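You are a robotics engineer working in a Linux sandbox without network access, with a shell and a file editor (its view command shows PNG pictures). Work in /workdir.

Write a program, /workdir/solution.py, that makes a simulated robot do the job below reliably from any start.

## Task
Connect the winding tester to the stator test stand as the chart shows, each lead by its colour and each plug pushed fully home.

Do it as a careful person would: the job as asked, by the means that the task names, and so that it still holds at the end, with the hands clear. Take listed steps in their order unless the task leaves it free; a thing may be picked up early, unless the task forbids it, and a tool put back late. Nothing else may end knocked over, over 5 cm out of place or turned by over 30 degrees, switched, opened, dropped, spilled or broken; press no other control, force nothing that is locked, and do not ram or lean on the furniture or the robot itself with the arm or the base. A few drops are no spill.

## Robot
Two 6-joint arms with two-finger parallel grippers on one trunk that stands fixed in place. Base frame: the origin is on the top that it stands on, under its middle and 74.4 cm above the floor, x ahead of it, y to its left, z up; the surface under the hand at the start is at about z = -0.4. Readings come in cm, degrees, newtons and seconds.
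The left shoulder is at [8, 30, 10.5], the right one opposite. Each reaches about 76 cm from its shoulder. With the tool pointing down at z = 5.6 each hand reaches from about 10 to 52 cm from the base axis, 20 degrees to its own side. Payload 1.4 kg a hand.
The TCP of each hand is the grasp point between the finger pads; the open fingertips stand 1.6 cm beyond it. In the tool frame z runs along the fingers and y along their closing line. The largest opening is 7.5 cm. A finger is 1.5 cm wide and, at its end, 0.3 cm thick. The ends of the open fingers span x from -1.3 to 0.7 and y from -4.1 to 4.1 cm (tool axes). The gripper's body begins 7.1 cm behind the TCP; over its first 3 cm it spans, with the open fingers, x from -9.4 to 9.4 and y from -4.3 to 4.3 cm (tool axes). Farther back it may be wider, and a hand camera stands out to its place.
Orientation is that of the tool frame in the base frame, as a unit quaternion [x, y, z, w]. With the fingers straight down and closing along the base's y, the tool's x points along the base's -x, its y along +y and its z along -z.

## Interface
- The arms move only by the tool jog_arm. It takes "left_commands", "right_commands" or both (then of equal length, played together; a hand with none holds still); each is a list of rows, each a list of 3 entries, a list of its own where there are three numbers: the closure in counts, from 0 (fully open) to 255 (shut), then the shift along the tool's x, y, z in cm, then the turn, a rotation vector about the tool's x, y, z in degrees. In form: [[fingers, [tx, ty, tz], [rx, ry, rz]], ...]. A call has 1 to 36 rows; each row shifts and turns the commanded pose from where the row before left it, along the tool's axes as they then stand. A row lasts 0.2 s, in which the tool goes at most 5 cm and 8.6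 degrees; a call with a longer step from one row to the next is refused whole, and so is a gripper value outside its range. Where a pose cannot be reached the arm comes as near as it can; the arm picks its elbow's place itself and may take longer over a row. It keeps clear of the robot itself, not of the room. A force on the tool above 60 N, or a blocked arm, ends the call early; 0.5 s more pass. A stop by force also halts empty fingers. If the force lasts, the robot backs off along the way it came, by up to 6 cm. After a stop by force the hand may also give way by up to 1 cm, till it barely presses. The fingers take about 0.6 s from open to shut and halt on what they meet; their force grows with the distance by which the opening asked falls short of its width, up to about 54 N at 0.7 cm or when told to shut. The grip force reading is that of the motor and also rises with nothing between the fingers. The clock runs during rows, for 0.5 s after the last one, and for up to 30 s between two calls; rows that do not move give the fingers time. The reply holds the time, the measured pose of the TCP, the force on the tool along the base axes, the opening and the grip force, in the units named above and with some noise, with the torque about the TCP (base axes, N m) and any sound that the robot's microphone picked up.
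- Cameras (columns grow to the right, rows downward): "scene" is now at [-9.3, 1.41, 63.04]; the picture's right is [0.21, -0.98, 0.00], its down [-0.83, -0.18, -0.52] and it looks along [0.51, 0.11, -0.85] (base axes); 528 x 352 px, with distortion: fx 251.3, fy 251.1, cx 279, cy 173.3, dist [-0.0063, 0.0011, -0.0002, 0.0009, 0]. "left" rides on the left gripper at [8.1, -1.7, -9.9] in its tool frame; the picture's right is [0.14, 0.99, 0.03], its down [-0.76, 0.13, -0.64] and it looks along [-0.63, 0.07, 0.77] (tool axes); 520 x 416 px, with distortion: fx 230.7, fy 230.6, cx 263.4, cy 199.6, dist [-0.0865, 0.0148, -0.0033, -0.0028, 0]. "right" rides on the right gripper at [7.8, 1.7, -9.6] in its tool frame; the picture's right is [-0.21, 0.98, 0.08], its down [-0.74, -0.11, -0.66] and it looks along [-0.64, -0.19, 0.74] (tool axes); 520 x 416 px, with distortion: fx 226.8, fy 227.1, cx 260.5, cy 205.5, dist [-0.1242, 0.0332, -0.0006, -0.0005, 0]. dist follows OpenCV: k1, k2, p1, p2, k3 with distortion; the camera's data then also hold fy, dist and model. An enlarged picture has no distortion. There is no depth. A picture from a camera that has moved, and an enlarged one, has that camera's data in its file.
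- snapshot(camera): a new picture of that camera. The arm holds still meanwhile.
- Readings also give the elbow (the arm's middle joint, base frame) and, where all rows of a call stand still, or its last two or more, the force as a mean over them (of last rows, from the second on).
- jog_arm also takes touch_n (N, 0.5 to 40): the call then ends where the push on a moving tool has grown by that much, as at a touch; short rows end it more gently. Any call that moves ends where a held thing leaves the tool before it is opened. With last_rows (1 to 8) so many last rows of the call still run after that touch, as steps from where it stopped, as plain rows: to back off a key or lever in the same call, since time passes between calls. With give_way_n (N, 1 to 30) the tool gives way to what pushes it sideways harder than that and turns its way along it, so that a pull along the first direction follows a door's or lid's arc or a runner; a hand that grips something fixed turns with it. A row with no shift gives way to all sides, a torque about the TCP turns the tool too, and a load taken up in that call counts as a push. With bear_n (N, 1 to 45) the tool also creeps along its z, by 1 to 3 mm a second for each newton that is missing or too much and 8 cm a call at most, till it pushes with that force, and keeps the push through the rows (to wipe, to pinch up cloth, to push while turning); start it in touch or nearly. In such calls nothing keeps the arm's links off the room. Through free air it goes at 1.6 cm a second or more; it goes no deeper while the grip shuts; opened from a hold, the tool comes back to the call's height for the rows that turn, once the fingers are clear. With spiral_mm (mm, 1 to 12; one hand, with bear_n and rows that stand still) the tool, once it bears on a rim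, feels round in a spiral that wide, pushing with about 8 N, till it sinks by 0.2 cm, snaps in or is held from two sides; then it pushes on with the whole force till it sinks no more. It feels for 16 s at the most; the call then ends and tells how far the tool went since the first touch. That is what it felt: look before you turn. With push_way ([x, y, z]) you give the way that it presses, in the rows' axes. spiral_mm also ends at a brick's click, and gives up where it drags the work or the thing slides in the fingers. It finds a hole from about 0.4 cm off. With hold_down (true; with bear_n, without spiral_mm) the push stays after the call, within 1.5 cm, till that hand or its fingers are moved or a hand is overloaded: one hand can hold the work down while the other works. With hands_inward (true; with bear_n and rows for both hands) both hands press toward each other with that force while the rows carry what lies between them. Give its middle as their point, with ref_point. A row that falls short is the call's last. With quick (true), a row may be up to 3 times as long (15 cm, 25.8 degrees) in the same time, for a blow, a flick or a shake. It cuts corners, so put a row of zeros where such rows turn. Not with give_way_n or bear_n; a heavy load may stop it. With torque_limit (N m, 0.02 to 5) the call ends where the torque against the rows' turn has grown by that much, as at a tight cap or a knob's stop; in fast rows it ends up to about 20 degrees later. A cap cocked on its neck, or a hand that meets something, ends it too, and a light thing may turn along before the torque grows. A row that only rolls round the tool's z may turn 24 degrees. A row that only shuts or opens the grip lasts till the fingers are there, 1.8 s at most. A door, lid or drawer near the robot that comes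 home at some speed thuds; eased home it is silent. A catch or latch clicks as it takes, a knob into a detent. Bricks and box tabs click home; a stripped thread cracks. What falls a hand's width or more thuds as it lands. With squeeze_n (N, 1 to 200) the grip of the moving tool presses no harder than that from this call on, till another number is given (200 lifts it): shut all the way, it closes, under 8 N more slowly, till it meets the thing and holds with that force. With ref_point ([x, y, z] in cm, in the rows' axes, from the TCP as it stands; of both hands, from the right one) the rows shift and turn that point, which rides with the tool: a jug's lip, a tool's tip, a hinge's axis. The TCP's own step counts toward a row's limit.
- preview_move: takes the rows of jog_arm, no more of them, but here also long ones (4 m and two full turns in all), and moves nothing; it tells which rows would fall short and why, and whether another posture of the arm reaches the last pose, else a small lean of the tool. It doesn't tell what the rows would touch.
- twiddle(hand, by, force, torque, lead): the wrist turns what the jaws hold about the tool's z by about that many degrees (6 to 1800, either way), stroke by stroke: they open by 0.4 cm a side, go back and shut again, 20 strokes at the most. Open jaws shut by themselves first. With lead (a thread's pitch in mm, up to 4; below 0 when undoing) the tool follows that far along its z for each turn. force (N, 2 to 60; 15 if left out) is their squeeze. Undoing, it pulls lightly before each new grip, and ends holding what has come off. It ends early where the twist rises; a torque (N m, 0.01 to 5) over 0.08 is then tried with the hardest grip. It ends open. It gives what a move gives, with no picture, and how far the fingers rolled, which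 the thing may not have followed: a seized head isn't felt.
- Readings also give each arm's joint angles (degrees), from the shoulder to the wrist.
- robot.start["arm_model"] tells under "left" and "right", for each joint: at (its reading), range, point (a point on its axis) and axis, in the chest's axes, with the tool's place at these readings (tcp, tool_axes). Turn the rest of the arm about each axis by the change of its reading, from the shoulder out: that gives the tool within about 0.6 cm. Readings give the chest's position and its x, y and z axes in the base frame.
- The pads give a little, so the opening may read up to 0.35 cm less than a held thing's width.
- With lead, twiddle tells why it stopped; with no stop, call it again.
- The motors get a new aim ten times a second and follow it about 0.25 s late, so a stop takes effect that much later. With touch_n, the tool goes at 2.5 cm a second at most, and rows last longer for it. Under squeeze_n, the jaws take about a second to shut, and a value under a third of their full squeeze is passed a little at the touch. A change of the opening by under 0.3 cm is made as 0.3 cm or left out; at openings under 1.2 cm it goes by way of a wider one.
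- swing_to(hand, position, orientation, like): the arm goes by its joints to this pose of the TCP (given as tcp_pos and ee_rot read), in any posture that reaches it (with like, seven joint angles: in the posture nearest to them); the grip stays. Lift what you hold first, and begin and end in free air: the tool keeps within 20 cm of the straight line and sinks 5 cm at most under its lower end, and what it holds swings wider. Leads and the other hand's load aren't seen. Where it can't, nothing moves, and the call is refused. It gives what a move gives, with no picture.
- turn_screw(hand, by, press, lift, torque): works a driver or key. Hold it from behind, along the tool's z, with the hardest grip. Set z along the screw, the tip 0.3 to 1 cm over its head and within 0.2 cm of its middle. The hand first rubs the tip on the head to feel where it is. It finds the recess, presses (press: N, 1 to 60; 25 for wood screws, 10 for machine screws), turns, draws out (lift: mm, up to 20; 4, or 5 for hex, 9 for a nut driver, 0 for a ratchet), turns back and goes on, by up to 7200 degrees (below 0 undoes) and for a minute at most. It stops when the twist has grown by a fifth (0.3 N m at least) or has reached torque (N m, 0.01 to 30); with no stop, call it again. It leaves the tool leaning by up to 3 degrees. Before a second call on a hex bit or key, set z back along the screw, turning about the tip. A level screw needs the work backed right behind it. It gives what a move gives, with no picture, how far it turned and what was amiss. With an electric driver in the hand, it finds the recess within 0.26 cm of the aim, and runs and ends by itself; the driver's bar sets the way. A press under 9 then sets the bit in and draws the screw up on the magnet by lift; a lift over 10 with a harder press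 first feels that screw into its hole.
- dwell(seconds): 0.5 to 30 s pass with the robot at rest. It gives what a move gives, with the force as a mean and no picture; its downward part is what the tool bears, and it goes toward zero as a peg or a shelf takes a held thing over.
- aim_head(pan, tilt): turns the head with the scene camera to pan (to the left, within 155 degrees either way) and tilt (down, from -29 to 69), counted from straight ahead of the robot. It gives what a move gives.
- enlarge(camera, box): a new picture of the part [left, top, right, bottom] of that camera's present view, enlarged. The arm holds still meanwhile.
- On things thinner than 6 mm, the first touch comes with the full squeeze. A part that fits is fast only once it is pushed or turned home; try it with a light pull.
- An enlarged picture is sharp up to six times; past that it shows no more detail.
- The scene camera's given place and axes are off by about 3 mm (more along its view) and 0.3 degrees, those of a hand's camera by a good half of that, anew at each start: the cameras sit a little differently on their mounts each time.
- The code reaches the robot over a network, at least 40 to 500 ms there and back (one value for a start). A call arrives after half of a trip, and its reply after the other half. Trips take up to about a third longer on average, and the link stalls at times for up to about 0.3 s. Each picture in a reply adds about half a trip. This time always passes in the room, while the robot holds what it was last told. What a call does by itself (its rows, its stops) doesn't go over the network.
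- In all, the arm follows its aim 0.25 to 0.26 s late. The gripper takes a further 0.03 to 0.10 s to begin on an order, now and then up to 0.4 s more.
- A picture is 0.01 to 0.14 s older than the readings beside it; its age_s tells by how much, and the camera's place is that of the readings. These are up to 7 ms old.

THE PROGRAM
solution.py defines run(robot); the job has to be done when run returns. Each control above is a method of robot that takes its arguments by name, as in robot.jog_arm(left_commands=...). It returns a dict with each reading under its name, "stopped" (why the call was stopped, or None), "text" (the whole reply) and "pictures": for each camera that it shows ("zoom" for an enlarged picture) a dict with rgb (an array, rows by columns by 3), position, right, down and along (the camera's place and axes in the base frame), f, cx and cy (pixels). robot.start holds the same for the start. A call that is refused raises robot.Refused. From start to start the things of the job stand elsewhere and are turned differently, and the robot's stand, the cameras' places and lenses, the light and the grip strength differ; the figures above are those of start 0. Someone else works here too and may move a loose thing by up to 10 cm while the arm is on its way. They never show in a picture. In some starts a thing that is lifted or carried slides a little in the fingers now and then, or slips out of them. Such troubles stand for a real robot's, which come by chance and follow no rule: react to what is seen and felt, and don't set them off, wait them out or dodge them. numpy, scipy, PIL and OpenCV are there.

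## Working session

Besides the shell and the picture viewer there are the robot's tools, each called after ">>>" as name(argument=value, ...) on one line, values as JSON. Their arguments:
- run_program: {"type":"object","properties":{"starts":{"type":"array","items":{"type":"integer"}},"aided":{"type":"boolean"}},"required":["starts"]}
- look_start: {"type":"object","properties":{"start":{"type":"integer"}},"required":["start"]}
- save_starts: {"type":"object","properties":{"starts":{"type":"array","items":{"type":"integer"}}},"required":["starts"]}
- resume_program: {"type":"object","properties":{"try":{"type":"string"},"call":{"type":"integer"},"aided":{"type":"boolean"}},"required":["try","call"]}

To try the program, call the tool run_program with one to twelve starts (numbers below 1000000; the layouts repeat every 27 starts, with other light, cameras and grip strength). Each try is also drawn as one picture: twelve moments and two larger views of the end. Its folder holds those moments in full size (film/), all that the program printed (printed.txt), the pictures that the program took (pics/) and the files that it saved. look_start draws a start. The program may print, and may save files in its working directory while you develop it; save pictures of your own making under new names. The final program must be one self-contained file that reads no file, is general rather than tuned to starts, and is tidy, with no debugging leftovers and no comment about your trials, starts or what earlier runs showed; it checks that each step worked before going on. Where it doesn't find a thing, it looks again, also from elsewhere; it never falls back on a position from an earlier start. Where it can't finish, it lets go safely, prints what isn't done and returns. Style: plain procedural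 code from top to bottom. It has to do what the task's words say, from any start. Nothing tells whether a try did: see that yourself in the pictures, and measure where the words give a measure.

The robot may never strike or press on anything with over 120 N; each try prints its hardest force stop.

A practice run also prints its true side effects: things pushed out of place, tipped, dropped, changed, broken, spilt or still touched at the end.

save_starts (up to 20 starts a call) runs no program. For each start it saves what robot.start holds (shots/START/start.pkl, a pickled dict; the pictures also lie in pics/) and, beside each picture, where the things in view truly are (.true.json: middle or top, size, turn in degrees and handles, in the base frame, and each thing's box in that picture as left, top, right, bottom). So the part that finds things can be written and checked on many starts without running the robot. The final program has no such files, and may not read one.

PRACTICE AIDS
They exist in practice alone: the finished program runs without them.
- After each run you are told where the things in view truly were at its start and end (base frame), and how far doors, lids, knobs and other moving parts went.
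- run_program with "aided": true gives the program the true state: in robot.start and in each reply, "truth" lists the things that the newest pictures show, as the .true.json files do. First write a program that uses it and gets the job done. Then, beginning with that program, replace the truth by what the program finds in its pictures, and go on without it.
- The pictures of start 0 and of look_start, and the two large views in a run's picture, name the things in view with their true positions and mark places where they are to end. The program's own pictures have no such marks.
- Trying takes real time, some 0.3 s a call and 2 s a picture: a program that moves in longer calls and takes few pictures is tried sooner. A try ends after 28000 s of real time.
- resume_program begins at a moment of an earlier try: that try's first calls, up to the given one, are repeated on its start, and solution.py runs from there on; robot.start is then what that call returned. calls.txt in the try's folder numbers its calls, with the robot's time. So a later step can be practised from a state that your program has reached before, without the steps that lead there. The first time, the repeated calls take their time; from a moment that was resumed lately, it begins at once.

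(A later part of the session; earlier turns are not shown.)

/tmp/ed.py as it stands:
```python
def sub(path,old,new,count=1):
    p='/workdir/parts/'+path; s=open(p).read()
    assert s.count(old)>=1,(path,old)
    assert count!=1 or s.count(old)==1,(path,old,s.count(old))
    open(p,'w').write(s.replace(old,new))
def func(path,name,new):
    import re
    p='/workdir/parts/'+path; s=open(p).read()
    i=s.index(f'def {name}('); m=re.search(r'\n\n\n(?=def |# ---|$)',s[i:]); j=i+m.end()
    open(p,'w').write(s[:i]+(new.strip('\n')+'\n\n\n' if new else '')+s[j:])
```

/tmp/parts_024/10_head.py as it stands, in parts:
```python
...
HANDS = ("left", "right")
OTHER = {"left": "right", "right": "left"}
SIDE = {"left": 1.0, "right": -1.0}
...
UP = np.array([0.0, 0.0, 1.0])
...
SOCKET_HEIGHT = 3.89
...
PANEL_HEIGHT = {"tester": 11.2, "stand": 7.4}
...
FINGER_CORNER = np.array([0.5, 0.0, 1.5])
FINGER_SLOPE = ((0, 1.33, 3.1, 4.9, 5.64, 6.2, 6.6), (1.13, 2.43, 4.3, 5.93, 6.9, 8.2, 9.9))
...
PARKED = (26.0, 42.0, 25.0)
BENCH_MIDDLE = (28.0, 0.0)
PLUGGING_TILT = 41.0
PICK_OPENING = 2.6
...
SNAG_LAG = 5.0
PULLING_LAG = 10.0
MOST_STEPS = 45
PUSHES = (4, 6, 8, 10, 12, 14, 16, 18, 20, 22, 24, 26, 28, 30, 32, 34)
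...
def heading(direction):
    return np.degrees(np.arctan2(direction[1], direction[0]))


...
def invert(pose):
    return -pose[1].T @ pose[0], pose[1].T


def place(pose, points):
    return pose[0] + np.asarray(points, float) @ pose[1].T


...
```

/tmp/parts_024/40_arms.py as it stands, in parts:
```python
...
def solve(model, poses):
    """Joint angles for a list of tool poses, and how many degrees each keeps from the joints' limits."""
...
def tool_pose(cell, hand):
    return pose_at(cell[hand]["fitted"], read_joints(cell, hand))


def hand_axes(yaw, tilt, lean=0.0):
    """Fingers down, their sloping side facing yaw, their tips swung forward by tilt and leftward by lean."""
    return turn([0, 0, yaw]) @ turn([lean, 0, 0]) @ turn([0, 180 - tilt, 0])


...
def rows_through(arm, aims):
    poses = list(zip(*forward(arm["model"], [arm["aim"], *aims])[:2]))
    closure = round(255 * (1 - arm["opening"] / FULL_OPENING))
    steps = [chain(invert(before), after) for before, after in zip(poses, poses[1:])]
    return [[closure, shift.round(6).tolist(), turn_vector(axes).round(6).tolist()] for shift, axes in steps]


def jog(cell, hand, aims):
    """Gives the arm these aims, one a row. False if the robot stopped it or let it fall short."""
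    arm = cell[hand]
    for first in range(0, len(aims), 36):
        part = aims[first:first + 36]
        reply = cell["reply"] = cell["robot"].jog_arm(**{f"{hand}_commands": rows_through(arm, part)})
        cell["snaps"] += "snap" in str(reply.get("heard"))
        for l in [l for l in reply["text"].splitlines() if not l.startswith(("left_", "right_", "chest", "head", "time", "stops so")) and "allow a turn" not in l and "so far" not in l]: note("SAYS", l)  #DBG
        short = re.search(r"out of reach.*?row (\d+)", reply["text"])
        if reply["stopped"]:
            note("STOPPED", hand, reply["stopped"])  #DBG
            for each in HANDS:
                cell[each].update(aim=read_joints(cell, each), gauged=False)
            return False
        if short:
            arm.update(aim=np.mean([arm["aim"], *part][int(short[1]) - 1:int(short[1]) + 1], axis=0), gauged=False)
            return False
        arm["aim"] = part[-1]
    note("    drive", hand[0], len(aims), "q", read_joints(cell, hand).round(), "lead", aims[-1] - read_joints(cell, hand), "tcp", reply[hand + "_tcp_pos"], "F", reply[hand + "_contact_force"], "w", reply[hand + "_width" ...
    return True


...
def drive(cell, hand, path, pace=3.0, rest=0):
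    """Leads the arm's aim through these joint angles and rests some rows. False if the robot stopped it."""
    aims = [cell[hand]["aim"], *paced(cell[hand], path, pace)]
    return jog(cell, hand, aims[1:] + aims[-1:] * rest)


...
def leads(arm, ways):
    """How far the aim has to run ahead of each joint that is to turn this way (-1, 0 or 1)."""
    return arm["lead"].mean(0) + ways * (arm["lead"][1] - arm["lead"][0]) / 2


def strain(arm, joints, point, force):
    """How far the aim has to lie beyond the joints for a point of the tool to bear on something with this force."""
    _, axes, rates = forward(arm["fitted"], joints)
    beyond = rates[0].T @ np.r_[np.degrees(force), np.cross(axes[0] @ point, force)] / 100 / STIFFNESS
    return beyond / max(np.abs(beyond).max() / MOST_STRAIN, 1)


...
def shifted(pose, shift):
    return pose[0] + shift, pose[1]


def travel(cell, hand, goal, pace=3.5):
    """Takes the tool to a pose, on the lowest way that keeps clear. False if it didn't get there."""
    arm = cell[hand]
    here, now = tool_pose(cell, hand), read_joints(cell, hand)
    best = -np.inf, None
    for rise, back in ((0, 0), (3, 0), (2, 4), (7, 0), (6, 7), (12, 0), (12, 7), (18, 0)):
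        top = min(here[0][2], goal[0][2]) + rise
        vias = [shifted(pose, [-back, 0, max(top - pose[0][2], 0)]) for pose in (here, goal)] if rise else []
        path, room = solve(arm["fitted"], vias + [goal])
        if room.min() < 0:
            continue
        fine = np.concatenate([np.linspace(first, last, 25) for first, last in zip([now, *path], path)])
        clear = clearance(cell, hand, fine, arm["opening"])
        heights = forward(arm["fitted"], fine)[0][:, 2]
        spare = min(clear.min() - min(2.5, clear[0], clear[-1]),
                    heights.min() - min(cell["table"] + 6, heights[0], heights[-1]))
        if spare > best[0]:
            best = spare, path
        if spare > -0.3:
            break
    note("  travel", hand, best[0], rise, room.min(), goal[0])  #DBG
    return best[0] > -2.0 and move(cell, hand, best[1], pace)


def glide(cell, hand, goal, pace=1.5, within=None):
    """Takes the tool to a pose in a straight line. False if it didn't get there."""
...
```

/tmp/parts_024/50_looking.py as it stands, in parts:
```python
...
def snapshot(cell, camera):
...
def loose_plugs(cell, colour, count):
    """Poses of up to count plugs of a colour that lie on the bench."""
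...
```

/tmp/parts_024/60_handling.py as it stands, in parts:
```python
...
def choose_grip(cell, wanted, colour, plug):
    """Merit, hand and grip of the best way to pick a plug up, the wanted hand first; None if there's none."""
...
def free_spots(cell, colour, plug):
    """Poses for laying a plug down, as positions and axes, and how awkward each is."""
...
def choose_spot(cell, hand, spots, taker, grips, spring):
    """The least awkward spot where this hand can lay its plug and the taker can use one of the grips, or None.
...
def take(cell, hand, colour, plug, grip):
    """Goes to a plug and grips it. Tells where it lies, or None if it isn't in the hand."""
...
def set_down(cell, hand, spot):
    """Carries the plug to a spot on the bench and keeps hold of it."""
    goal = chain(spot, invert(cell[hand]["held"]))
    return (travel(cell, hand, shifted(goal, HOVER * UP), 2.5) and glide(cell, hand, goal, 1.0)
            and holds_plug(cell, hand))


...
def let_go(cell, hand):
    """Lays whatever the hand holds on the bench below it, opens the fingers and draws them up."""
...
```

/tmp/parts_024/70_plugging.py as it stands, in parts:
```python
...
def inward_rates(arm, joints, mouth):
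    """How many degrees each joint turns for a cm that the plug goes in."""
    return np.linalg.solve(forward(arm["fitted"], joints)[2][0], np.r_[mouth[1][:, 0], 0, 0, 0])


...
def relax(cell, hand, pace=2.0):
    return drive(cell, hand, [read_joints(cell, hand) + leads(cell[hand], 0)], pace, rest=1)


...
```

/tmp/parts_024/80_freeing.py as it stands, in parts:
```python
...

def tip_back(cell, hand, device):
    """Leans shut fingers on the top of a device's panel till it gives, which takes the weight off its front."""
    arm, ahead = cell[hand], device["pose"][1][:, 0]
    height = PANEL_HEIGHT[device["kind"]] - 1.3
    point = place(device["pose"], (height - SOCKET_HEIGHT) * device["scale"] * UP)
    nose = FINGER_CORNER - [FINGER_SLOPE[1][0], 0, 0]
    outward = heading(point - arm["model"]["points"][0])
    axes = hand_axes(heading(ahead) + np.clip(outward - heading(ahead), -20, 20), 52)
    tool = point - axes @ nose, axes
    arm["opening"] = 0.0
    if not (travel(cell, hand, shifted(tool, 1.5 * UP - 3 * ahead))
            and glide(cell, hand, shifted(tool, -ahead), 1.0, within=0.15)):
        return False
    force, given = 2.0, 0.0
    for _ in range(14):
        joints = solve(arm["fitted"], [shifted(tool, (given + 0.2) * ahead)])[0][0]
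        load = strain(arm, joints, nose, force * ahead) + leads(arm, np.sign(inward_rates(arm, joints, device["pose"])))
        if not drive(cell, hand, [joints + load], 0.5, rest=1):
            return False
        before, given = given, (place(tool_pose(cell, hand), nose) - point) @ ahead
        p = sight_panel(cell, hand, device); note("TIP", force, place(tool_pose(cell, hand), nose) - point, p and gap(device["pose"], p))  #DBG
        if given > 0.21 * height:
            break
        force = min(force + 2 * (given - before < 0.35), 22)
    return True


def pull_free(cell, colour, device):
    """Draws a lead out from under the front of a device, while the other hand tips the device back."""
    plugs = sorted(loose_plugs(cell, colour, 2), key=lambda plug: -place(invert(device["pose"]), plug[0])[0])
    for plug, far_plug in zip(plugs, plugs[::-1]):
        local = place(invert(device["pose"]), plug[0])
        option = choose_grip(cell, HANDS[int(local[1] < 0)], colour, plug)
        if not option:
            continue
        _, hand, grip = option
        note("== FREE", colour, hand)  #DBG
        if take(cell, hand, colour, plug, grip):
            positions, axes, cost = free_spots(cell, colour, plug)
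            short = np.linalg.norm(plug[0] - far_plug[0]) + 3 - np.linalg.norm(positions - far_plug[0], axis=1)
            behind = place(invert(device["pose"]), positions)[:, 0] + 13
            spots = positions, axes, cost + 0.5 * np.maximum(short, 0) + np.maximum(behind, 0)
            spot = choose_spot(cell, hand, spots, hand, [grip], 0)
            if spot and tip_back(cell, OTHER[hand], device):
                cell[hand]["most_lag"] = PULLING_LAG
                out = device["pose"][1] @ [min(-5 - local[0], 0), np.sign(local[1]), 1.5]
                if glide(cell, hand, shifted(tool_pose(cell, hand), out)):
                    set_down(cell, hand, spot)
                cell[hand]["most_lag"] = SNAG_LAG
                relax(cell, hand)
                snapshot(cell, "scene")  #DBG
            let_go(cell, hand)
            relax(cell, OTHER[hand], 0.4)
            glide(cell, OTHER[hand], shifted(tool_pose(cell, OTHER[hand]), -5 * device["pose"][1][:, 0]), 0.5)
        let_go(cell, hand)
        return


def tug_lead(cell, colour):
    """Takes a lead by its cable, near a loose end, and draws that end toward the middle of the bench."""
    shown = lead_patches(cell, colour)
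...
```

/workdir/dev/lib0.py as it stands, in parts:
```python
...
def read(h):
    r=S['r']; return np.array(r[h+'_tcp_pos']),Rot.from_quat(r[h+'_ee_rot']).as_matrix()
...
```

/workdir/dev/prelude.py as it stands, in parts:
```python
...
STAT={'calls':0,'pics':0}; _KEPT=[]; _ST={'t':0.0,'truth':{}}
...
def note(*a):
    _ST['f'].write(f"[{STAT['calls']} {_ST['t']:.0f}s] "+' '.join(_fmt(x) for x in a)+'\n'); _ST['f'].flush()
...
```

```bash
cd /workdir && cat parts/20_panels.py parts/30_plugs.py parts/55_chart.py
```

```text
# ---------------------------------------------------------------- the two panels
# A panel's frame lies at its middle socket: x into the device, y to the left, z up.

def socket_places(device):
    return np.outer(np.arange(2, -3, -1) * SOCKET_PITCH * device["scale"], [0, 1, 0])


def panel_pose(cell, x, y, yaw, scale):
    return np.array([x, y, cell["table"] + SOCKET_HEIGHT * scale]), turn([0, 0, yaw])


def find_socket_rows(cell, views):
    """Rough poses of the devices, from rows of five evenly spaced discs."""
    height = cell["table"] + SOCKET_HEIGHT
    image, seen = table_map(views, height)
    image = np.log(blur(image, 0.8) + 12)
    steps = np.array([np.roll(image, np.round(5.0 * way).astype(int), (0, 1))
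                      - np.roll(image, np.round(11.0 * way).astype(int), (0, 1)) for way in circle(12)])
    mean = steps.mean(0)
    contrast = np.linalg.norm(mean, axis=-1)
    spread = np.sort(np.linalg.norm(steps - mean, axis=-1), axis=0)[:10].mean(0)
    score = contrast / (contrast + 3 * spread + 0.15) * seen
    peaks = (score == ndimage.maximum_filter(score, 15)) & (score > 0.42)
    spots = map_points(height)[peaks]
    near = ndimage.maximum_filter(score, 3)
    found = {}
    for first, last in itertools.permutations(spots, 2):
        across = first - last
        scale = np.linalg.norm(across) / (4 * SOCKET_PITCH)
        if not 0.85 < scale < 1.1 or abs(across[0]) > 1.2 * across[1]:
            continue
        pixels = map_pixels(np.linspace(first, last, 5))
        scores = np.sort(sample(near, pixels))
        kind = "stand" if sample(mean, pixels).mean() > 0 else "tester"
        if scores[1] > 0.42 and scores.mean() > found.get(kind, {"score": 0})["score"]:
            middle = (first + last) / 2
            found[kind] = {"kind": kind, "score": scores.mean(), "scale": scale, "plugged": {}, "slides_at": np.inf,
                           "pose": panel_pose(cell, middle[0], middle[1], heading(across) - 90, scale)}
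    return found


def panel_grid(device, margin=0.0):
    """Points of the panel's face in its own frame, as the rows and columns of a picture."""
    half = round(DEVICE_WIDTH / 2 * device["scale"] * PRINT_RES)
    top = round((PANEL_HEIGHT[device["kind"]] - SOCKET_HEIGHT) * device["scale"] * PRINT_RES)
    bottom = round(SOCKET_HEIGHT * device["scale"] * PRINT_RES)
    extra = round(margin * PRINT_RES)
    z, y = np.mgrid[top + extra:-bottom - extra - 1:-1, half + extra:-half - extra - 1:-1] / PRINT_RES
    return np.stack([np.zeros_like(y), y, z], -1)


def panel_pixels(grid, points):
    return (grid[0, 0, 1:] - np.asarray(points)[..., 1:]) * PRINT_RES


def disc_centre(image, guess, radius):
    """Centre of the disc whose rim lies about that far from the guess, and how unround it is."""
    ways = circle(48)
    radii = np.arange(0.62 * radius, 1.38 * radius, 0.5)
    profile = sample(image, guess + ways[:, None] * radii[:, None])
    slope = np.linalg.norm(np.gradient(profile, axis=1), axis=-1)
    best = slope[:, 1:-1].argmax(1) + 1
    each = np.arange(len(ways))
    rim = ways * (radii[best] + 0.5 * peak_offset(*(slope[each, best + k] for k in (-1, 0, 1))))[:, None]
    fit = least_squares(lambda c: np.linalg.norm(rim - c[:2], axis=1) - c[2], [0, 0, radius],
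                        loss="cauchy", f_scale=0.7)
    return guess + fit.x[:2], np.median(np.abs(fit.fun))


def measure_panel(cell, device, view):
    """Refines a device's pose in a close picture and keeps its print. False if it doesn't fit."""
    for _ in range(3):
        grid = panel_grid(device)
        image = blur(resample(view, place(device["pose"], grid))[0], 1.0)
        discs = [disc_centre(image, guess, DISC_RADIUS * device["scale"] * PRINT_RES)
                 for guess in panel_pixels(grid, socket_places(device))]
        centres = np.array([np.r_[0, grid[0, 0, 1:] - centre / PRINT_RES] for centre, _ in discs])
        seen = project(view, place(device["pose"], centres))

        def misfit(guess):
            sockets = place(panel_pose(cell, *guess), socket_places({"scale": guess[3]}))
            return (project(view, sockets) - seen).ravel()

        fit = least_squares(misfit, [*device["pose"][0][:2], heading(device["pose"][1][:, 0]), device["scale"]])
        device.update(pose=panel_pose(cell, *fit.x), scale=fit.x[3])
    grid = panel_grid(device)
    image, inside = resample(view, place(device["pose"], grid))
    note("panel", device["kind"], fit.x, np.abs(fit.fun).max(), max(d[1] for d in discs))  #DBG
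    if np.abs(fit.fun).max() > 1.0 or max(unround for _, unround in discs) > 0.8:
        return False
    sockets = panel_pixels(grid, socket_places(device)).round().astype(int)
    allowed = np.zeros(image.shape[:2], np.uint8)
    allowed[22:-22, 22:-22] = inside[22:-22, 22:-22] > 16
    for socket in sockets:
        cv2.circle(allowed, socket.tolist(), 24, 0, -1)
    corners = cv2.goodFeaturesToTrack(blur(image.mean(-1), 1.5), 70, 0.02, 13, mask=allowed, blockSize=15)
    marks = [(*socket, 22) for socket in sockets] + [(*corner, 14) for corner in corners[:, 0].astype(int)]
    device.update(print=image, marks=marks)
    return True


def match_scores(image, device, mark, reach):
    """Correlation of one patch of the print with a picture of the panel that has a margin of reach."""
    column, row, half = mark
    rows, columns = device["print"].shape[:2]
    top, bottom = max(row - half, 0), min(row + half + 1, rows)
    left, right = max(column - half, 0), min(column + half + 1, columns)
    return cv2.matchTemplate(image[top:bottom + 2 * reach, left:right + 2 * reach],
                             blur(device["print"], 1.0)[top:bottom, left:right], cv2.TM_CCOEFF_NORMED)


def match_marks(device, view, camera, reach):
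    """For each mark of the print: its place on the panel and its correlation round where it should show."""
    image, inside = resample({**view, "pose": camera}, panel_grid(device, reach / PRINT_RES))
    image[inside < 0] = image.mean((0, 1))
    image = blur(image, 1.0) + np.indices(image.shape).sum(0).astype(np.float32) % 2
    grid = panel_grid(device)
    return (np.array([grid[row, column] for column, row, _ in device["marks"]]),
            np.array([match_scores(image, device, mark, reach) for mark in device["marks"]]))


def fit_camera(view, camera, expected, points, shifts, noise):
    """The camera pose that explains marks seen shifted on the panel, held loosely to the expected one."""
    seen = project({**view, "pose": camera}, points - np.c_[np.zeros(len(shifts)), shifts] / PRINT_RES)
    per_cm = view["f"][0] / np.linalg.norm(points - camera[0], axis=1, keepdims=True)

    def misfit(change):
        pose = nudge(camera, change)
        error = (project({**view, "pose": pose}, points) - seen) / per_cm / noise
        return np.r_[error.ravel(), gap(expected[0], pose) / expected[1]]

    fit = least_squares(misfit, np.zeros(6), loss="soft_l1")
    fit = least_squares(misfit, fit.x, loss="cauchy", f_scale=1.5)
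    return nudge(camera, fit.x), np.linalg.norm(fit.fun[:-6].reshape(-1, 2), axis=1) * noise


def locate_camera(device, view, doubt):
    """Pose of a hand's camera in the panel's frame, found from the print, or None.

    doubt is how many degrees the view's own pose may be off."""
    camera = chain(invert(device["pose"]), view["pose"])
    expected = camera, np.r_[[5.0] * 3, [doubt] * 3]
    reach = 90
    points, scores = match_marks(device, view, camera, reach)
    votes = ndimage.maximum_filter(np.clip(scores - 0.55, 0, 1) ** 2, (1, 7, 7))[:, ::2, ::2]
    spread = -(points - points.mean(0))[:, 1:] * PRINT_RES
    best = 0, None
    for slant, stretch in itertools.product(np.arange(-5, 6) * 0.025, np.arange(-3, 4) * 0.03):
        shifts = stretch * spread + slant * spread[:, ::-1] * [-1, 1]
        total = sum(np.roll(vote, -np.round(shift[::-1] / 2).astype(int), (0, 1))
                    for vote, shift in zip(votes, shifts))
        if total.max() > best[0]:
            best = total.max(), shifts + 2 * np.array(np.unravel_index(total.argmax(), total.shape))[::-1] - reach
    if best[1] is None:
        return None
    camera, _ = fit_camera(view, camera, expected, points, best[1], 0.5)
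    for reach, noise in ((12, 0.08), (6, 0.03), (4, 0.02)):
        points, scores = match_marks(device, view, camera, reach)
        kept, shifts = [], []
        for point, score in zip(points, scores):
            row, column = np.unravel_index(score.argmax(), score.shape)
            if score.max() > 0.78 and 0 < row < 2 * reach and 0 < column < 2 * reach:
                kept.append(point)
                shifts.append([column - reach + peak_offset(*score[row, column - 1:column + 2]),
                               row - reach + peak_offset(*score[row - 1:row + 2, column])])
        if len(kept) < 5:
            return None
        camera, errors = fit_camera(view, camera, expected, np.array(kept), np.array(shifts), noise)
    good = np.array(kept)[errors < 0.06]
    STAT.update(marks=len(points), kept=len(kept), good=len(good), med=round(float(np.median(errors)), 3))  #DBG
    return camera if len(good) >= max(5, 0.6 * len(kept)) and np.ptp(good[:, 1]) > 3.5 else None


# ---------------------------------------------------------------- the plugs
# A plug's frame lies in the middle of its body: x toward the pin, z up.

def lying_height(cell):
    return cell["table"] + PLUG_HALF[2] * cell["scale"]


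def level(pose):
    return pose[0], turn([0, 0, heading(pose[1][:, 0])])


def upright(pose):
    """Like level, but a plug that clearly slopes keeps its slope."""
    slope = -np.degrees(np.arcsin(pose[1][2, 0]))
    return nudge(level(pose), [0, 0, 0, 0, slope * (abs(slope) > 5), 0])


def tints(image):
    """Red over green, blue over green and brightness, all as logarithms."""
    red, green, blue = np.moveaxis(np.log(np.asarray(image, np.float32) + 8), -1, 0)
    return np.stack([red - green, blue - green, np.maximum(red, np.maximum(green, blue))], -1)


def tinged(tint, colour, least):
    """From 0 to 1, how clearly each tint is that colour's, with more than the least share of its strength."""
    wanted = np.array(TINTS[colour], np.float32)
    share = tint[..., :2] @ wanted / (wanted @ wanted)
    aligned = share * np.linalg.norm(wanted) / (np.linalg.norm(tint[..., :2], axis=-1) + 1e-6)
    return np.clip((share - least) / 0.25, 0, 1) * np.clip((aligned - 0.8) / 0.08, 0, 1)


def likeness(image, colour):
    """From 0 to 1, how much each pixel looks like a lead of that colour."""
    tint = tints(image)
    if colour != "black":
        return tinged(tint, colour, 0.45)
    darker = np.percentile(tint[..., 2], 75) - tint[..., 2]
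    return np.clip((darker - 0.45) / 0.3, 0, 1) * np.clip((0.45 - np.linalg.norm(tint[..., :2], axis=-1)) / 0.2, 0, 1)


def plug_stencil(yaw, res):
    """Weights that answer to a plug seen from above: body and tail on, all round it off."""
    x, y = np.mgrid[4.4:-4.41:-1 / res, 4.4:-4.41:-1 / res]
    along, across, _ = np.moveaxis(np.stack([x, y, 0 * x], -1) @ turn([0, 0, yaw]), -1, 0)
    across = np.abs(across)
    parts = [(1.0, (np.abs(along) < 1.4) & (across < 0.55)),
             (-0.7, (np.abs(along) < 1.8) & (np.abs(across - 1.45) < 0.25)),
             (-0.6, (np.abs(along - 2.75) < 0.45) & (across < 0.7)),
             (-0.4, (np.abs(along + 3.1) < 0.5) & (np.abs(across - 1.0) < 0.35)),
             (0.3, (np.abs(along + 2.9) < 0.7) & (across < 0.17))]
    return sum(weight * part / part.sum() for weight, part in parts).astype(np.float32)


def plug_candidates(shown, height):
    """Likely poses of plugs in a map of one colour, the best first."""
    small = blur(shown, 1.0)[::2, ::2]
    yaws = np.arange(0, 360, 10)
    scores = np.array([cv2.filter2D(small, -1, plug_stencil(yaw, MAP_RES / 2)) for yaw in yaws])
    best = scores.max(0)
    peaks = np.argwhere((best == ndimage.maximum_filter(best, 11)) & (best > 0.55))
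    peaks = sorted(map(tuple, peaks), key=lambda peak: -best[peak])
    points = map_points(height)[::2, ::2]
    return [(best[peak], (points[peak], turn([0, 0, yaws[scores[:, peak[0], peak[1]].argmax()]])))
            for peak in peaks]


def plug_cloud(scale):
    """Points on the rounded corners of a plug's body."""
    ways = [way for way in itertools.product((0, 0.3, 0.62, 1), repeat=3) if max(way) == 1]
    corner = PLUG_HALF - PLUG_ROUNDING + PLUG_ROUNDING * unit(ways)
    return scale * np.concatenate([corner * signs for signs in itertools.product((-1, 1), repeat=3)])


def outline(view, pose, cloud):
    """Points of a convex body that lie on its outline in the picture, and the outward normals there."""
    pixels = project(view, place(pose, cloud))
    hull = cv2.convexHull(pixels.astype(np.float32), returnPoints=False).ravel()
    hull = np.r_[hull, hull[0]]
    sides = np.diff(pixels[hull], axis=0)
    along = np.r_[0, np.cumsum(np.linalg.norm(sides, axis=1))]
    spots = (np.arange(96) + 0.5) / 96 * along[-1]
    points = np.stack([np.interp(spots, along, values) for values in cloud[hull].T], -1)
    return points, unit(sides[np.searchsorted(along, spots) - 1][:, ::-1] * [1, -1])


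def fill(view, points):
    """The pixels that the hull of these points covers."""
    mask = np.zeros(view["image"].shape[:2], np.float32)
    return cv2.fillConvexPoly(mask, cv2.convexHull(project(view, points).round().astype(np.int32)), 1.0)


def find_edges(view, shown, pixels, normals, reach, width):
    """Where the colour ends along each normal, and how clearly."""
    steps = np.arange(-reach - width, reach + width, 0.5)
    spots = pixels[:, None] + normals[:, None] * steps[:, None]
    window = np.r_[np.ones(round(2 * width)), 0, -np.ones(round(2 * width))] / round(2 * width)
    drop = ndimage.correlate1d(sample(shown, spots), window, axis=1)
    slope = np.linalg.norm(ndimage.gaussian_filter1d(sample(view["image"], spots), 1.6, axis=1, order=1), axis=-1)
    score = np.clip(drop, 0, 1) ** 2 * np.sqrt(slope) * np.clip(1.2 - 0.5 * np.abs(steps) / reach, 0, 1)
    best = np.clip((score * (np.abs(steps) <= reach)).argmax(1), 3, len(steps) - 4)
    each = np.arange(len(pixels))
    best += np.argmax([slope[each, best + k] for k in range(-2, 3)], axis=0) - 2
    return steps[best] + 0.5 * peak_offset(*(slope[each, best + k] for k in (-1, 0, 1))), drop[each, best]


def edge_likeness(view, colour, per_cm, rim, pale):
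    """Like likeness, for close views.

    With pale, a face also counts that is only faintly tinged against the rim round the plug.
    Black is told from its soft shadow by being darker than what lies next to it."""
    tint = tints(blur(view["image"], max(1.0, 0.02 * per_cm)))
    if colour != "black":
        shown = tinged(tint, colour, 0.45)
        ground = tint[(rim > 0) & (shown < 0.5)]
        return 0.4 * shown + 0.6 * tinged(tint - np.median(ground, axis=0), colour, 0.1) if pale and len(ground) else shown
    grey = np.clip((0.5 - np.linalg.norm(tint[..., :2], axis=-1)) / 0.2, 0, 1)
    return 0.5 + 0.5 * np.minimum(np.tanh((blur(tint[..., 2], 0.15 * per_cm) - tint[..., 2]) / 0.08), grey)


def fit_plug(cell, view, colour, guess, doubt, search, first_turn=(0, 0, 0), front=np.inf):
    """The plug's pose from its outline, and the share of the outline that fits.

    doubt tells how far the guess may be off along and about its own axes;
    the plug is sought up to search cm from it. The outline counts up to x = front.
    Seen from behind, the long faces mirror the room, so that only the rear face counts."""
    cloud = whole = plug_cloud(cell["scale"])
    if unit(guess[0] - view["pose"][0]) @ guess[1][:, 0] > 0.945:
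        cloud = whole[whole[:, 0] < 0]
    per_cm = view["f"][0] / ((guess[0] - view["pose"][0]) @ view["pose"][1][:, 2])
    change = np.r_[0.0, 0.0, 0.0, first_turn]
    body, hull, around = (fill(view, place(nudge(guess, change), points))
                          for points in (cloud, whole, whole + 0.3 * np.sign(whole)))
    if per_cm < 0 or body.sum() < (0.8 * per_cm) ** 2:
        return guess, 0.0
    rim = around - hull
    shown = edge_likeness(view, colour, per_cm, rim, cloud is whole)
    if colour == "black":
        soft = blur(body, 0.1 * per_cm)
        body, rim = body * (1 - soft), soft * (1 - body)
    left, top, wide, high = cv2.boundingRect(around.astype(np.uint8))
    stencil = (body / body.sum() - 0.7 * rim / max(rim.sum(), 1))[top:top + high, left:left + wide]
    far = round(search * per_cm)
    area = np.pad(shown, far)[top:top + high + 2 * far, left:left + wide + 2 * far]
    away = np.hypot(*np.mgrid[-far:far + 1, -far:far + 1]) / far
    shift = np.array(cv2.minMaxLoc(cv2.matchTemplate(area, stencil, cv2.TM_CCORR) - 0.1 * away ** 2)[3]) - far
    for reach in (None, 0.35, 0.2, 0.12, 0.08):
        points, normals = outline(view, nudge(guess, change), cloud)
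        pixels = project(view, place(nudge(guess, change), points))
        if reach is None:
            offsets, clear, noise = normals @ shift, np.ones(len(points)), 0.3
        else:
            offsets, clear = find_edges(view, shown, pixels, normals, max(reach * per_cm, 2), max(0.1 * per_cm, 2))
            noise = max(reach / 4, 0.5 / per_cm)
        weight = np.clip((clear - 0.12) / 0.25, 0, 1) * (points[:, 0] < front)

        def errors(change):
            moved = project(view, place(nudge(guess, change), points)) - pixels
            return ((moved * normals).sum(1) - offsets) / per_cm / noise

        def misfit(change):
            error = errors(change)
            return np.r_[0.5 * weight * np.sign(error) * np.sqrt(np.log1p(error ** 2)), change / doubt]

        change = least_squares(misfit, change, x_scale=[0.1, 0.1, 0.1, 3, 3, 3], max_nfev=15).x
    keep("fit", view=view, colour=colour, guess=guess, doubt=doubt, search=search, scale=cell["scale"], pose=nudge(guess, change), edges=pixels + normals * offsets[:, None], weight=weight)  #DBG
    return nudge(guess, change), np.mean(weight * (np.abs(errors(change)) < 2))


def fit_pitch(cell, view, pose, doubt):
    """Tips a plug that is seen from behind about its rear face, till its top ends where the picture shows; or None."""
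    pitches = np.arange(-9, 9.01, 0.1)
    rear = np.array([(PLUG_ROUNDING - PLUG_HALF[0]) * cell["scale"], 0, 0])
    poses = [chain(nudge(pose, [*rear, 0, -pitch, 0]), (-rear, np.eye(3))) for pitch in pitches]
    edge = np.outer(np.linspace(-0.3, 0.3, 25), [0, 1, 0]) + PLUG_HALF[2] * cell["scale"] * UP
    pixels = project(view, [place(each, edge - rear) for each in poses])
    start = project(view, place(pose, edge + rear))
    beyond = (pixels - start)[:, 0] @ unit(pixels[-1, 0] - pixels[0, 0]) > 0.3 * np.linalg.norm(start[-1] - start[0])
    slope = np.linalg.norm(np.median(ndimage.gaussian_filter1d(
        np.log(sample(view["image"], pixels) + 20), 2.0, axis=0, order=1), axis=1), axis=1) * beyond
    earlier = np.maximum.accumulate(np.r_[np.zeros(8), slope[:-8]])
    score = slope / (earlier + 0.004) * np.exp(-0.5 * (pitches / doubt) ** 2)
    best = (score * (slope == ndimage.maximum_filter1d(slope, 9))).argmax()
    note("pitch", pitches[best], score[best], slope[best] * 100)  #DBG
    amend(pose=poses[best] if score[best] > 1.0 else pose)  #DBG
    return poses[best] if score[best] > 1.0 else None


# ---------------------------------------------------------------- the chart

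def drawn_leads(view):
    """The five leads drawn on the chart, from the top down, as the middles of their halves and their tints; or None."""
    image = np.log(blur(view["image"], 0.6) + 8)
    ink = cv2.morphologyEx(image, cv2.MORPH_CLOSE, np.ones((25, 25))) - image
    patches, _ = ndimage.label(ink.max(-1) > 0.3, np.ones((3, 3)))
    bars = []
    for patch in np.nonzero(np.bincount(patches.ravel())[1:] > 150)[0] + 1:
        pixels = np.argwhere(patches == patch)[:, ::-1]
        spreads, ways = np.linalg.eigh(np.cov(pixels.T))
        along = (pixels - pixels.mean(0)) @ ways[:, 1] * np.sign(ways[0, 1])
        if 100 < spreads[1] / (spreads[0] + 0.1) < 900 and abs(ways[0, 1]) > 0.8 and along.std() > 0.31 * np.ptp(along):
            red, green, blue = np.percentile(ink[patches == patch], 70, axis=0)
            bars.append(([pixels[along < 0].mean(0), pixels[along > 0].mean(0)], (green - red, green - blue)))
    for ends, _ in bars:
        near = [bar for bar in bars if np.abs(np.subtract(bar[0], ends)).max() < 0.7 * np.linalg.norm(ends[1] - ends[0])]
        if len(near) == len(COLOURS):
            return [np.array(part) for part in zip(*sorted(near, key=lambda bar: bar[0][0][1]))]
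    return None


def word_shape(ink):
    """The word that crosses the middle of a picture of ink, cut out and brought to a standard size."""
    ink = (ink - np.percentile(ink, 30)) / (np.percentile(ink, 99) - np.percentile(ink, 30) + 1e-6)
    patches, _ = ndimage.label(ink > 0.5, np.ones((3, 3)))
    middle = patches[len(ink) // 3:-len(ink) // 3]
    letters = np.setdiff1d(middle, np.r_[0, middle[:, 0], middle[:, -1]])
    left, top, wide, high = cv2.boundingRect(np.isin(patches, letters).astype(np.uint8))
    word = ink[top:top + max(high, 2), left:left + max(wide, 2)]
    shape = blur(cv2.resize(word, (64, 16), interpolation=cv2.INTER_AREA), 1.0).ravel()
    return (shape - shape.mean()) / (np.linalg.norm(shape - shape.mean()) + 1e-6)


def socket_names(device):
    """The shapes of the words over a device's sockets."""
    grey = device["print"].mean(-1)
    ink = -grey if device["kind"] == "tester" else grey
    corners = socket_places(device)[:, None] + device["scale"] * np.array([[0, 2.35, 3.2], [0, -2.35, 1.05]])
    return np.array([word_shape(ink[top:bottom, left:right]) for (left, top), (right, bottom)
                     in panel_pixels(panel_grid(device), corners).round().astype(int)])


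def chart_names(view, ends):
    """The shapes of the words to the left and to the right of the drawn leads."""
    flat = np.array([[[200 + 55 * side, 15 + 30 * row] for side in (-1, 1)] for row in range(len(ends))])
    warp = cv2.findHomography(ends.reshape(-1, 2), flat.reshape(-1, 2).astype(float))[0]
    rows = np.split(-cv2.warpPerspective(view["image"].mean(-1), warp, (400, 30 * len(ends)),
                                         borderMode=cv2.BORDER_REPLICATE), len(ends))
    STAT["flat"] = -np.concatenate(rows)  #DBG
    return [np.array([word_shape(row[:, part]) for row in rows]) for part in (slice(0, 122), slice(278, 400))]


def match_names(cell, view, ends, shades):
    """Pairs the chart's rows with colours, and its words with those on the panels. False if they don't fit."""
    colours = linear_sum_assignment(cdist(shades, [TINTS.get(colour, (0, 0)) for colour in COLOURS]))[1]
    columns = chart_names(view, ends)
    for device in cell["devices"].values():
        alike = max((column @ socket_names(device).T for column in columns), key=lambda each: each.max(1).sum())
        rows, sockets = linear_sum_assignment(alike, maximize=True)
        note("chart", device["kind"], colours, sockets, alike[rows, sockets], np.sort(alike, axis=1)[:, -2].max())  #DBG
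        if alike[rows, sockets].min() < 0.6:
            return False
        device["sockets"] = {COLOURS[colour]: socket for colour, socket in zip(colours, sockets)}
    return True


def read_chart(cell):
    """Notes for both devices which socket the chart gives to each colour. False if it can't be read."""
    for (tilt, span), y in itertools.product(((44, 70), (52, 50), (34, 60)), (-5, 15, -25, 35, -45)):
        turn_head(cell, 0, tilt)
        view = close_up(cell, "scene", np.array([68.0, y, 15.0]), span)
        drawn = drawn_leads(view)
        if drawn:
            ends = (drawn[0] - view["centre"]) / view["f"]
            middle = place(view["pose"], 100 * np.r_[ends.mean((0, 1)), 1])
            view = close_up(cell, "scene", middle, 470 * np.linalg.norm(ends[0, 1] - ends[0, 0]))
            drawn = drawn_leads(view)
        if drawn and match_names(cell, view, *drawn):
            turn_head(cell, *HEAD_POSES[0])
            return True
        note("!! chart again")  #DBG
    return False
```

```bash
cd /workdir && python3 - <<'EOF'
exec(open('/workdir/dev/ed.py').read())
sub('55_chart.py','    STAT["flat"] = -np.concatenate(rows)  #DBG\n','')
func('80_freeing.py','tip_back','''
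def brace(cell, hand, device):
    """Leans shut fingers lightly on the top of a device's panel. False if the hand doesn't get there."""
    arm, ahead = cell[hand], device["pose"][1][:, 0]
    nose = FINGER_CORNER - [FINGER_SLOPE[1][0], 0, 0]
    spots = [(0, SIDE[hand] * aside, PANEL_HEIGHT[device["kind"]] - SOCKET_HEIGHT - 1.3) for aside in (0, 2.2, 6.6)]
    tools = [(point - axes @ nose, axes) for point in place(device["pose"], np.array(spots) * device["scale"])
             for axes in (hand_axes(heading(ahead) - SIDE[hand] * 20, tilt) for tilt in (52, 64))]
    joints, room = solve(arm["fitted"], tools)
    tool, joints = tools[np.argmax(room > 6)], joints[np.argmax(room > 6)]
    load = strain(arm, joints, nose, BRACING * ahead) + leads(arm, np.sign(inward_rates(arm, joints, device["pose"])))
    arm["opening"] = 0.0
    note("brace", room)  #DBG
    return (room.max() > 6 and travel(cell, hand, shifted(tool, 1.5 * UP - 3 * ahead))
            and glide(cell, hand, shifted(tool, -ahead), 1.0, within=0.15) and drive(cell, hand, [joints + load], 0.4))
''')
func('80_freeing.py','pull_free','''
def pull_free(cell, colour, device):
    """Draws a lead out from under the front of a device, while the other hand keeps the device from following."""
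    plugs = sorted(loose_plugs(cell, colour, 2), key=lambda plug: -place(invert(device["pose"]), plug[0])[0])
    for plug, far_plug in zip(plugs, plugs[::-1]):
        local = place(invert(device["pose"]), plug[0])
        option = choose_grip(cell, HANDS[int(local[1] < 0)], colour, plug)
        if not option:
            continue
        _, hand, grip = option
        note("== FREE", colour, hand)  #DBG
        braced = False
        if take(cell, hand, colour, plug, grip):
            positions, axes, cost = free_spots(cell, colour, plug)
            short = np.linalg.norm(plug[0] - far_plug[0]) + 3 - np.linalg.norm(positions - far_plug[0], axis=1)
            behind = place(invert(device["pose"]), positions)[:, 0] + 13
            spots = positions, axes, cost + 0.5 * np.maximum(short, 0) + np.maximum(behind, 0)
            spot = choose_spot(cell, hand, spots, hand, [grip], 0)
            braced = spot and brace(cell, OTHER[hand], device)
            note("!! braced", braced)  #DBG
            cell[hand]["most_lag"] = PULLING_LAG
            out = device["pose"][1] @ [min(-5 - local[0], 0), np.sign(local[1]), 1.5]
            if spot and glide(cell, hand, shifted(tool_pose(cell, hand), out)):
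                set_down(cell, hand, spot)
            cell[hand]["most_lag"] = SNAG_LAG
            relax(cell, hand)
            snapshot(cell, "scene")  #DBG
        let_go(cell, hand)
        if braced:
            relax(cell, OTHER[hand], 0.4)
            glide(cell, OTHER[hand], shifted(tool_pose(cell, OTHER[hand]), -5 * device["pose"][1][:, 0]))
        return
''')
sub('10_head.py','PULLING_LAG = 10.0\n','PULLING_LAG = 16.0\nBRACING = 7.0\n')
sub('10_head.py','BENCH_MIDDLE = (28.0, 0.0)\n','BENCH_MIDDLE = (28.0, 0.0)\n')
sub('40_arms.py','''        reply = cell["reply"] = cell["robot"].jog_arm(**{f"{hand}_commands": rows_through(arm, part)})
''','''        try:
            reply = cell["reply"] = cell["robot"].jog_arm(**{f"{hand}_commands": rows_through(arm, part)})
        except cell["robot"].Refused:
            note("!! REFUSED")  #DBG
            return False
''')
sub('40_arms.py','False if the robot stopped it or let it fall short.','False if the robot refused, stopped it or let it fall short.')
sub('40_arms.py','''        if room.min() < 0:
            continue
        fine''','''        if room[-1] < 0:
            return False
        path[room < 0] = np.clip(path[room < 0], *(arm["model"]["range"] + [3, -3]).T)
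        fine''')
sub('40_arms.py','''                    heights.min() - min(cell["table"] + 6, heights[0], heights[-1]))
''','''                    heights.min() - min(cell["table"] + 6, heights[0], heights[-1])) - 0.7 * (room.min() < 0)
''')
EOF
python3 dev/build.py
```

```text
[] 1941 lines
```

>>> run_program(starts=[1,2,3,4,5,7])

```text
start 1: the program ran to its end; ended at 1833 s after 1276 calls; force stops 0; side effects: none; picture: runs/025_start1/film.png
truly, at the start (base frame, cm): red test lead middle [35.3, 7.7, -0.4]; red plug middle [36.5, 33.3, -0.2], turned -39.0 degrees; red plug middle [37.6, -15.7, -0.1], turned -46.0 degrees; yellow test lead middle [25.4, -1.9, -0.6]; yellow plug middle [16.6, 21.2, -0.2], turned -30.0 degrees; yellow plug middle [27.9, -26.3, -0.2], turned -50.0 degrees; blue test lead middle [41.2, -7.3, -0.6]; blue plug middle [36.1, 18.2, -0.2], turned 6.0 degrees; blue plug middle [46.4, -32.9, -0.2], turned 7.0 degrees; black test lead middle [30.2, 6.0, -0.6]; black plug middle [21.3, 30.0, -0.2], turned -139.0 degrees; black plug middle [32.4, -18.8, -0.2], turned 83.0 degrees; green test lead middle [47.8, 3.7, -0.6]; green plug middle [50.2, 29.6, -0.2], turned 81.0 degrees; green plug middle [45.6, -22.3, -0.2], turned 66.0 degrees; winding tester middle [48.3, 10.4, 4.8], turned -83.0 degrees
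truly, at the end (base frame, cm): red test lead middle [35.9, 1.9, 1.5]; red plug middle [42.3, 21.1, 2.9], turned 87.0 degrees; red plug middle [47.3, -11.6, 3.0], turned 102.0 degrees; yellow test lead middle [34.5, -0.4, 0.9]; yellow plug middle [42.3, 16.9, 3.0], turned 75.0 degrees; yellow plug middle [48.1, -15.7, 2.9], turned -141.0 degrees; blue test lead middle [36.6, -4.6, 0.8]; blue plug middle [42.3, 12.7, 3.0], turned -109.0 degrees; blue plug middle [48.8, -19.9, 2.9], turned -96.0 degrees; black test lead middle [35.7, -8.6, 0.5]; black plug middle [42.3, 8.5, 2.9], turned -83.0 degrees; black plug middle [49.5, -24.0, 2.9], turned -145.0 degrees; green test lead middle [39.1, -1.7, 0.9]; green plug middle [42.2, 4.3, 3.0], turned 85.0 degrees; green plug middle [46.7, -7.5, 3.0], turned 104.0 degrees; phase separator middle [21.1, 50.3, 4.1], turned -81.0 degrees

start 2: the program ran to its end; ended at 1727 s after 975 calls; force stops 0; side effects: none; picture: runs/025_start2/film.png
truly, at the start (base frame, cm): red test lead middle [31.4, 12.7, 0.3]; red plug middle [29.0, 37.0, 0.6], turned -92.0 degrees; red plug middle [27.9, -11.6, 0.5], turned -19.0 degrees; yellow test lead middle [23.1, -2.8, 0.1]; yellow plug middle [20.5, 22.5, 0.5], turned -49.0 degrees; yellow plug middle [19.8, -28.6, 0.5], turned 129.0 degrees; blue test lead middle [40.1, -7.3, 0.1]; blue plug middle [45.5, 17.1, 0.5], turned -72.0 degrees; blue plug middle [35.1, -32.7, 0.5], turned 64.0 degrees; black test lead middle [24.8, 13.8, 0.2]; black plug middle [37.0, 36.8, 0.5], turned -158.0 degrees; black plug middle [12.6, -9.2, 0.5], turned -15.0 degrees; green test lead middle [38.3, -1.0, 0.2]; green plug middle [39.0, 23.4, 0.5], turned -36.0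 degrees; green plug middle [27.2, -20.2, 0.5], turned 65.0 degrees; stator test stand middle [47.5, -15.2, 6.7], turned -97.0 degrees
truly, at the end (base frame, cm): red test lead middle [37.2, 8.6, 0.8]; red plug middle [49.9, 23.8, 3.6], turned -79.0 degrees; red plug middle [35.6, -11.1, 0.7], turned -32.0 degrees; yellow test lead middle [29.8, -4.0, 0.4]; yellow plug middle [29.3, 17.2, 0.5], turned -36.0 degrees; yellow plug middle [35.4, -15.5, 1.2], turned 92.0 degrees; blue test lead middle [31.9, -9.1, 0.8]; blue plug middle [42.4, 10.2, 0.6], turned -143.0 degrees; blue plug middle [42.7, -19.8, 3.5], turned 167.0 degrees; black test lead middle [36.4, -5.7, 1.3]; black plug middle [47.3, 11.6, 3.5], turned -76.0 degrees; black plug middle [43.7, -23.7, 3.6], turned -85.0 degrees; green test lead middle [32.7, 3.0, 0.2]; green plug middle [26.3, 27.0, 0.5], turned 40.0 degrees; green plug middle [27.5, -21.3, 0.5], turned 106.0 degrees; phase separator middle [32.4, 59.9, 4.3], turned -105.0 degrees
Not done: the red lead is not home in the stand.
Not done: the yellow lead is not home in the tester.
Not done: the yellow lead is not home in the stand.
Not done: the blue lead is not home in the tester.
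Not done: the blue lead is not home in the stand.
Not done: the green lead is not home in the tester.
Not done: the green lead is not home in the stand.

start 3: the program ran to its end; ended at 1486 s after 1182 calls; force stops 0; side effects: none; picture: runs/025_start3/film.png
truly, at the start (base frame, cm): red test lead middle [22.4, -11.4, 0.2]; red plug middle [30.1, 12.8, 0.6], turned 178.0 degrees; red plug middle [27.6, -33.6, 0.6], turned -178.0 degrees; yellow test lead middle [16.5, -14.5, 0.4]; yellow plug middle [11.5, 10.0, 0.6], turned 25.0 degrees; blue test lead middle [43.9, -17.8, 0.2]; blue plug middle [40.7, 8.2, 0.6], turned 117.0 degrees; blue plug middle [47.2, -43.8, 0.6], turned 76.0 degrees; black test lead middle [19.1, -3.2, 0.2]; black plug middle [20.1, 22.6, 0.6], turned -177.0 degrees; black plug middle [18.2, -28.5, 0.6], turned -142.0 degrees; green test lead middle [35.4, -5.0, 0.2]; green plug middle [39.3, 19.5, 0.6], turned 66.0 degrees; green plug middle [32.6, -30.0, 0.6], turned -43.0 degrees; stator test stand middle [47.5, -24.1, 7.3], turned -89.0 degrees; phase separator middle [27.6, 44.3, 4.5], turned -91.0 degrees
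truly, at the end (base frame, cm): red test lead middle [31.8, -5.7, 2.0]; red plug middle [42.3, 11.9, 3.8], turned -63.0 degrees; red plug middle [39.9, -19.4, 3.8], turned 120.0 degrees; yellow test lead middle [29.8, -8.1, 1.4]; yellow plug middle [42.4, 7.6, 3.8], turned 78.0 degrees; yellow plug middle [39.9, -23.7, 3.8], turned -116.0 degrees; blue test lead middle [33.7, -8.5, 1.2]; blue plug middle [42.5, 3.3, 3.8], turned 83.0 degrees; blue plug middle [39.9, -28.0, 3.8], turned 106.0 degrees; black test lead middle [29.8, -16.3, 1.8]; black plug middle [42.5, -1.1, 3.8], turned 118.0 degrees; black plug middle [39.9, -32.4, 3.8], turned 109.0 degrees; green test lead middle [32.5, -7.5, 1.6]; green plug middle [42.6, -5.4, 3.8], turned 87.0 degrees; green plug middle [31.5, -21.1, 0.8], turned -120.0 degrees; phase separator middle [27.6, 44.3, 4.5], turned -91.0 degrees
Not done: the green lead is not home in the stand.

start 4: the program ran to its end; ended at 2124 s after 1307 calls; force stops 0; side effects: none; picture: runs/025_start4/film.png
truly, at the start (base frame, cm): red test lead middle [29.4, -3.9, -0.1]; red plug middle [29.0, 21.0, 0.3], turned -142.0 degrees; red plug middle [33.3, -28.2, 0.3], turned -13.0 degrees; yellow test lead middle [27.1, -16.7, -0.1]; yellow plug middle [23.5, 9.2, 0.3], turned 112.0 degrees; yellow plug middle [30.7, -42.7, 0.3], turned 109.0 degrees; blue test lead middle [41.4, 1.8, -0.1]; blue plug middle [39.3, 27.5, 0.3], turned 57.0 degrees; blue plug middle [44.5, -24.1, 0.3], turned -13.0 degrees; black test lead middle [17.7, -1.1, -0.1]; black plug middle [17.3, 23.4, 0.3], turned 36.0 degrees; black plug middle [27.5, -24.8, 0.3], turned 10.0 degrees; green test lead middle [38.2, 1.7, 0.0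]; green plug middle [43.1, 27.4, 0.3], turned 20.0 degrees; green plug middle [36.2, -24.3, 0.3], turned -175.0 degrees; stator test stand middle [53.1, -20.4, 6.9], turned -86.0 degrees
truly, at the end (base frame, cm): red test lead middle [32.0, -3.4, 1.5]; red plug middle [39.5, 15.6, 3.6], turned -64.0 degrees; red plug middle [45.0, -16.5, 3.6], turned -94.0 degrees; yellow test lead middle [32.9, -7.0, 1.2]; yellow plug middle [40.6, 11.4, 3.6], turned 63.0 degrees; yellow plug middle [45.3, -20.9, 3.6], turned 94.0 degrees; blue test lead middle [32.5, -10.3, 1.7]; blue plug middle [41.6, 7.1, 3.6], turned -3.0 degrees; blue plug middle [45.6, -25.3, 3.6], turned 94.0 degrees; black test lead middle [32.9, -13.8, 1.9]; black plug middle [42.7, 2.8, 3.6], turned 50.0 degrees; black plug middle [45.9, -29.7, 3.6], turned 121.0 degrees; green test lead middle [32.6, -4.4, 1.5]; green plug middle [43.7, -1.4, 3.6], turned 104.0 degrees; green plug middle [44.7, -12.2, 3.6], turned 97.0 degrees; phase separator middle [24.0, 47.8, 4.6], turned -86.0 degrees

start 5: the program ran to its end; ended at 1489 s after 1246 calls; force stops 0; side effects: none; picture: runs/025_start5/film.png
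truly, at the start (base frame, cm): red test lead middle [28.7, 17.7, -0.3]; red plug middle [29.0, 41.1, 0.2], turned -66.0 degrees; red plug middle [28.5, -8.3, -0.1], turned 7.0 degrees; yellow test lead middle [24.3, 11.7, -0.6]; yellow plug middle [18.5, -12.5, -0.1], turned 86.0 degrees; blue test lead middle [41.4, 13.7, -0.6]; blue plug middle [45.9, 39.5, -0.1], turned -150.0 degrees; blue plug middle [37.1, -12.1, -0.1], turned -38.0 degrees; black test lead middle [28.1, 12.7, -0.6]; black plug middle [34.6, 35.7, -0.1], turned 155.0 degrees; black plug middle [25.3, -12.3, -0.1], turned -23.0 degrees; green test lead middle [34.5, 3.8, -0.6]; green plug middle [37.6, 26.2, -0.1], turned -81.0 degrees; green plug middle [28.7, -19.3, -0.1], turned -77.0 degrees; winding tester middle [52.6, 21.0, 4.7], turned -100.0 degrees; stator test stand middle [49.0, -12.3, 6.4], turned -93.0 degrees
truly, at the end (base frame, cm): red test lead middle [29.5, 6.5, 0.4]; red plug middle [34.9, 12.3, 0.1], turned -165.0 degrees; red plug middle [41.4, -7.6, 3.1], turned -93.0 degrees; yellow test lead middle [34.2, 8.3, 1.6]; yellow plug middle [45.7, 26.7, 3.1], turned -97.0 degrees; yellow plug middle [41.2, -11.9, 3.1], turned -102.0 degrees; blue test lead middle [36.5, 3.5, 0.4]; blue plug middle [45.0, 22.4, 3.2], turned -100.0 degrees; blue plug middle [41.0, -16.3, 3.1], turned 94.0 degrees; black test lead middle [34.4, -0.5, 0.9]; black plug middle [44.2, 18.0, 3.1], turned -41.0 degrees; black plug middle [40.8, -20.7, 3.1], turned -133.0 degrees; green test lead middle [31.8, 3.8, 1.2]; green plug middle [43.4, 13.7, 3.1], turned -42.0 degrees; green plug middle [41.6, -3.2, 3.1], turned -110.0 degrees; phase separator middle [32.9, 64.8, 4.2], turned -99.0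 degrees
Not done: the red lead is not home in the tester.

start 7: the program ran to its end; ended at 1585 s after 1205 calls; force stops 0; side effects: none; picture: runs/025_start7/film.png
truly, at the start (base frame, cm): red test lead middle [31.2, 9.1, -0.6]; red plug middle [36.8, 33.7, -0.2], turned 39.0 degrees; red plug middle [28.5, -16.5, -0.2], turned -124.0 degrees; yellow test lead middle [24.4, -0.9, -0.6]; yellow plug middle [25.4, 24.8, -0.2], turned 147.0 degrees; yellow plug middle [22.4, -26.5, -0.2], turned 179.0 degrees; blue test lead middle [39.6, 10.2, -0.6]; blue plug middle [44.5, 35.7, -0.2], turned 115.0 degrees; blue plug middle [36.4, -15.4, -0.2], turned -87.0 degrees; black test lead middle [18.2, 16.2, -0.6]; black plug middle [28.3, 37.9, -0.2], turned -67.0 degrees; black plug middle [16.5, -7.7, -0.2], turned -142.0 degrees; green test lead middle [35.8, -2.7, -0.5]; green plug middle [36.6, 22.8, -0.2], turned 111.0 degrees; green plug middle [35.0, -25.8, -0.2], turned -6.0 degrees; winding tester middle [51.8, 17.5, 4.3], turned -100.0 degrees
truly, at the end (base frame, cm): red test lead middle [33.7, 11.0, 0.6]; red plug middle [46.1, 26.9, 2.8], turned -41.0 degrees; red plug middle [41.8, -7.4, 2.8], turned -113.0 degrees; yellow test lead middle [32.9, 7.1, 0.7]; yellow plug middle [45.4, 22.8, 2.8], turned 33.0 degrees; yellow plug middle [41.2, -11.4, 2.8], turned -121.0 degrees; blue test lead middle [32.8, 3.9, 0.6]; blue plug middle [44.7, 18.8, 2.8], turned -88.0 degrees; blue plug middle [40.6, -15.4, 2.8], turned -107.0 degrees; black test lead middle [32.2, 0.1, 0.7]; black plug middle [43.9, 14.8, 2.8], turned -64.0 degrees; black plug middle [40.0, -19.5, 2.8], turned 127.0 degrees; green test lead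 middle [32.4, 5.4, 1.0]; green plug middle [43.2, 10.8, 2.8], turned 76.0 degrees; green plug middle [42.4, -3.3, 2.8], turned -120.0 degrees; phase separator middle [29.4, 61.9, 3.6], turned -102.0 degrees
```

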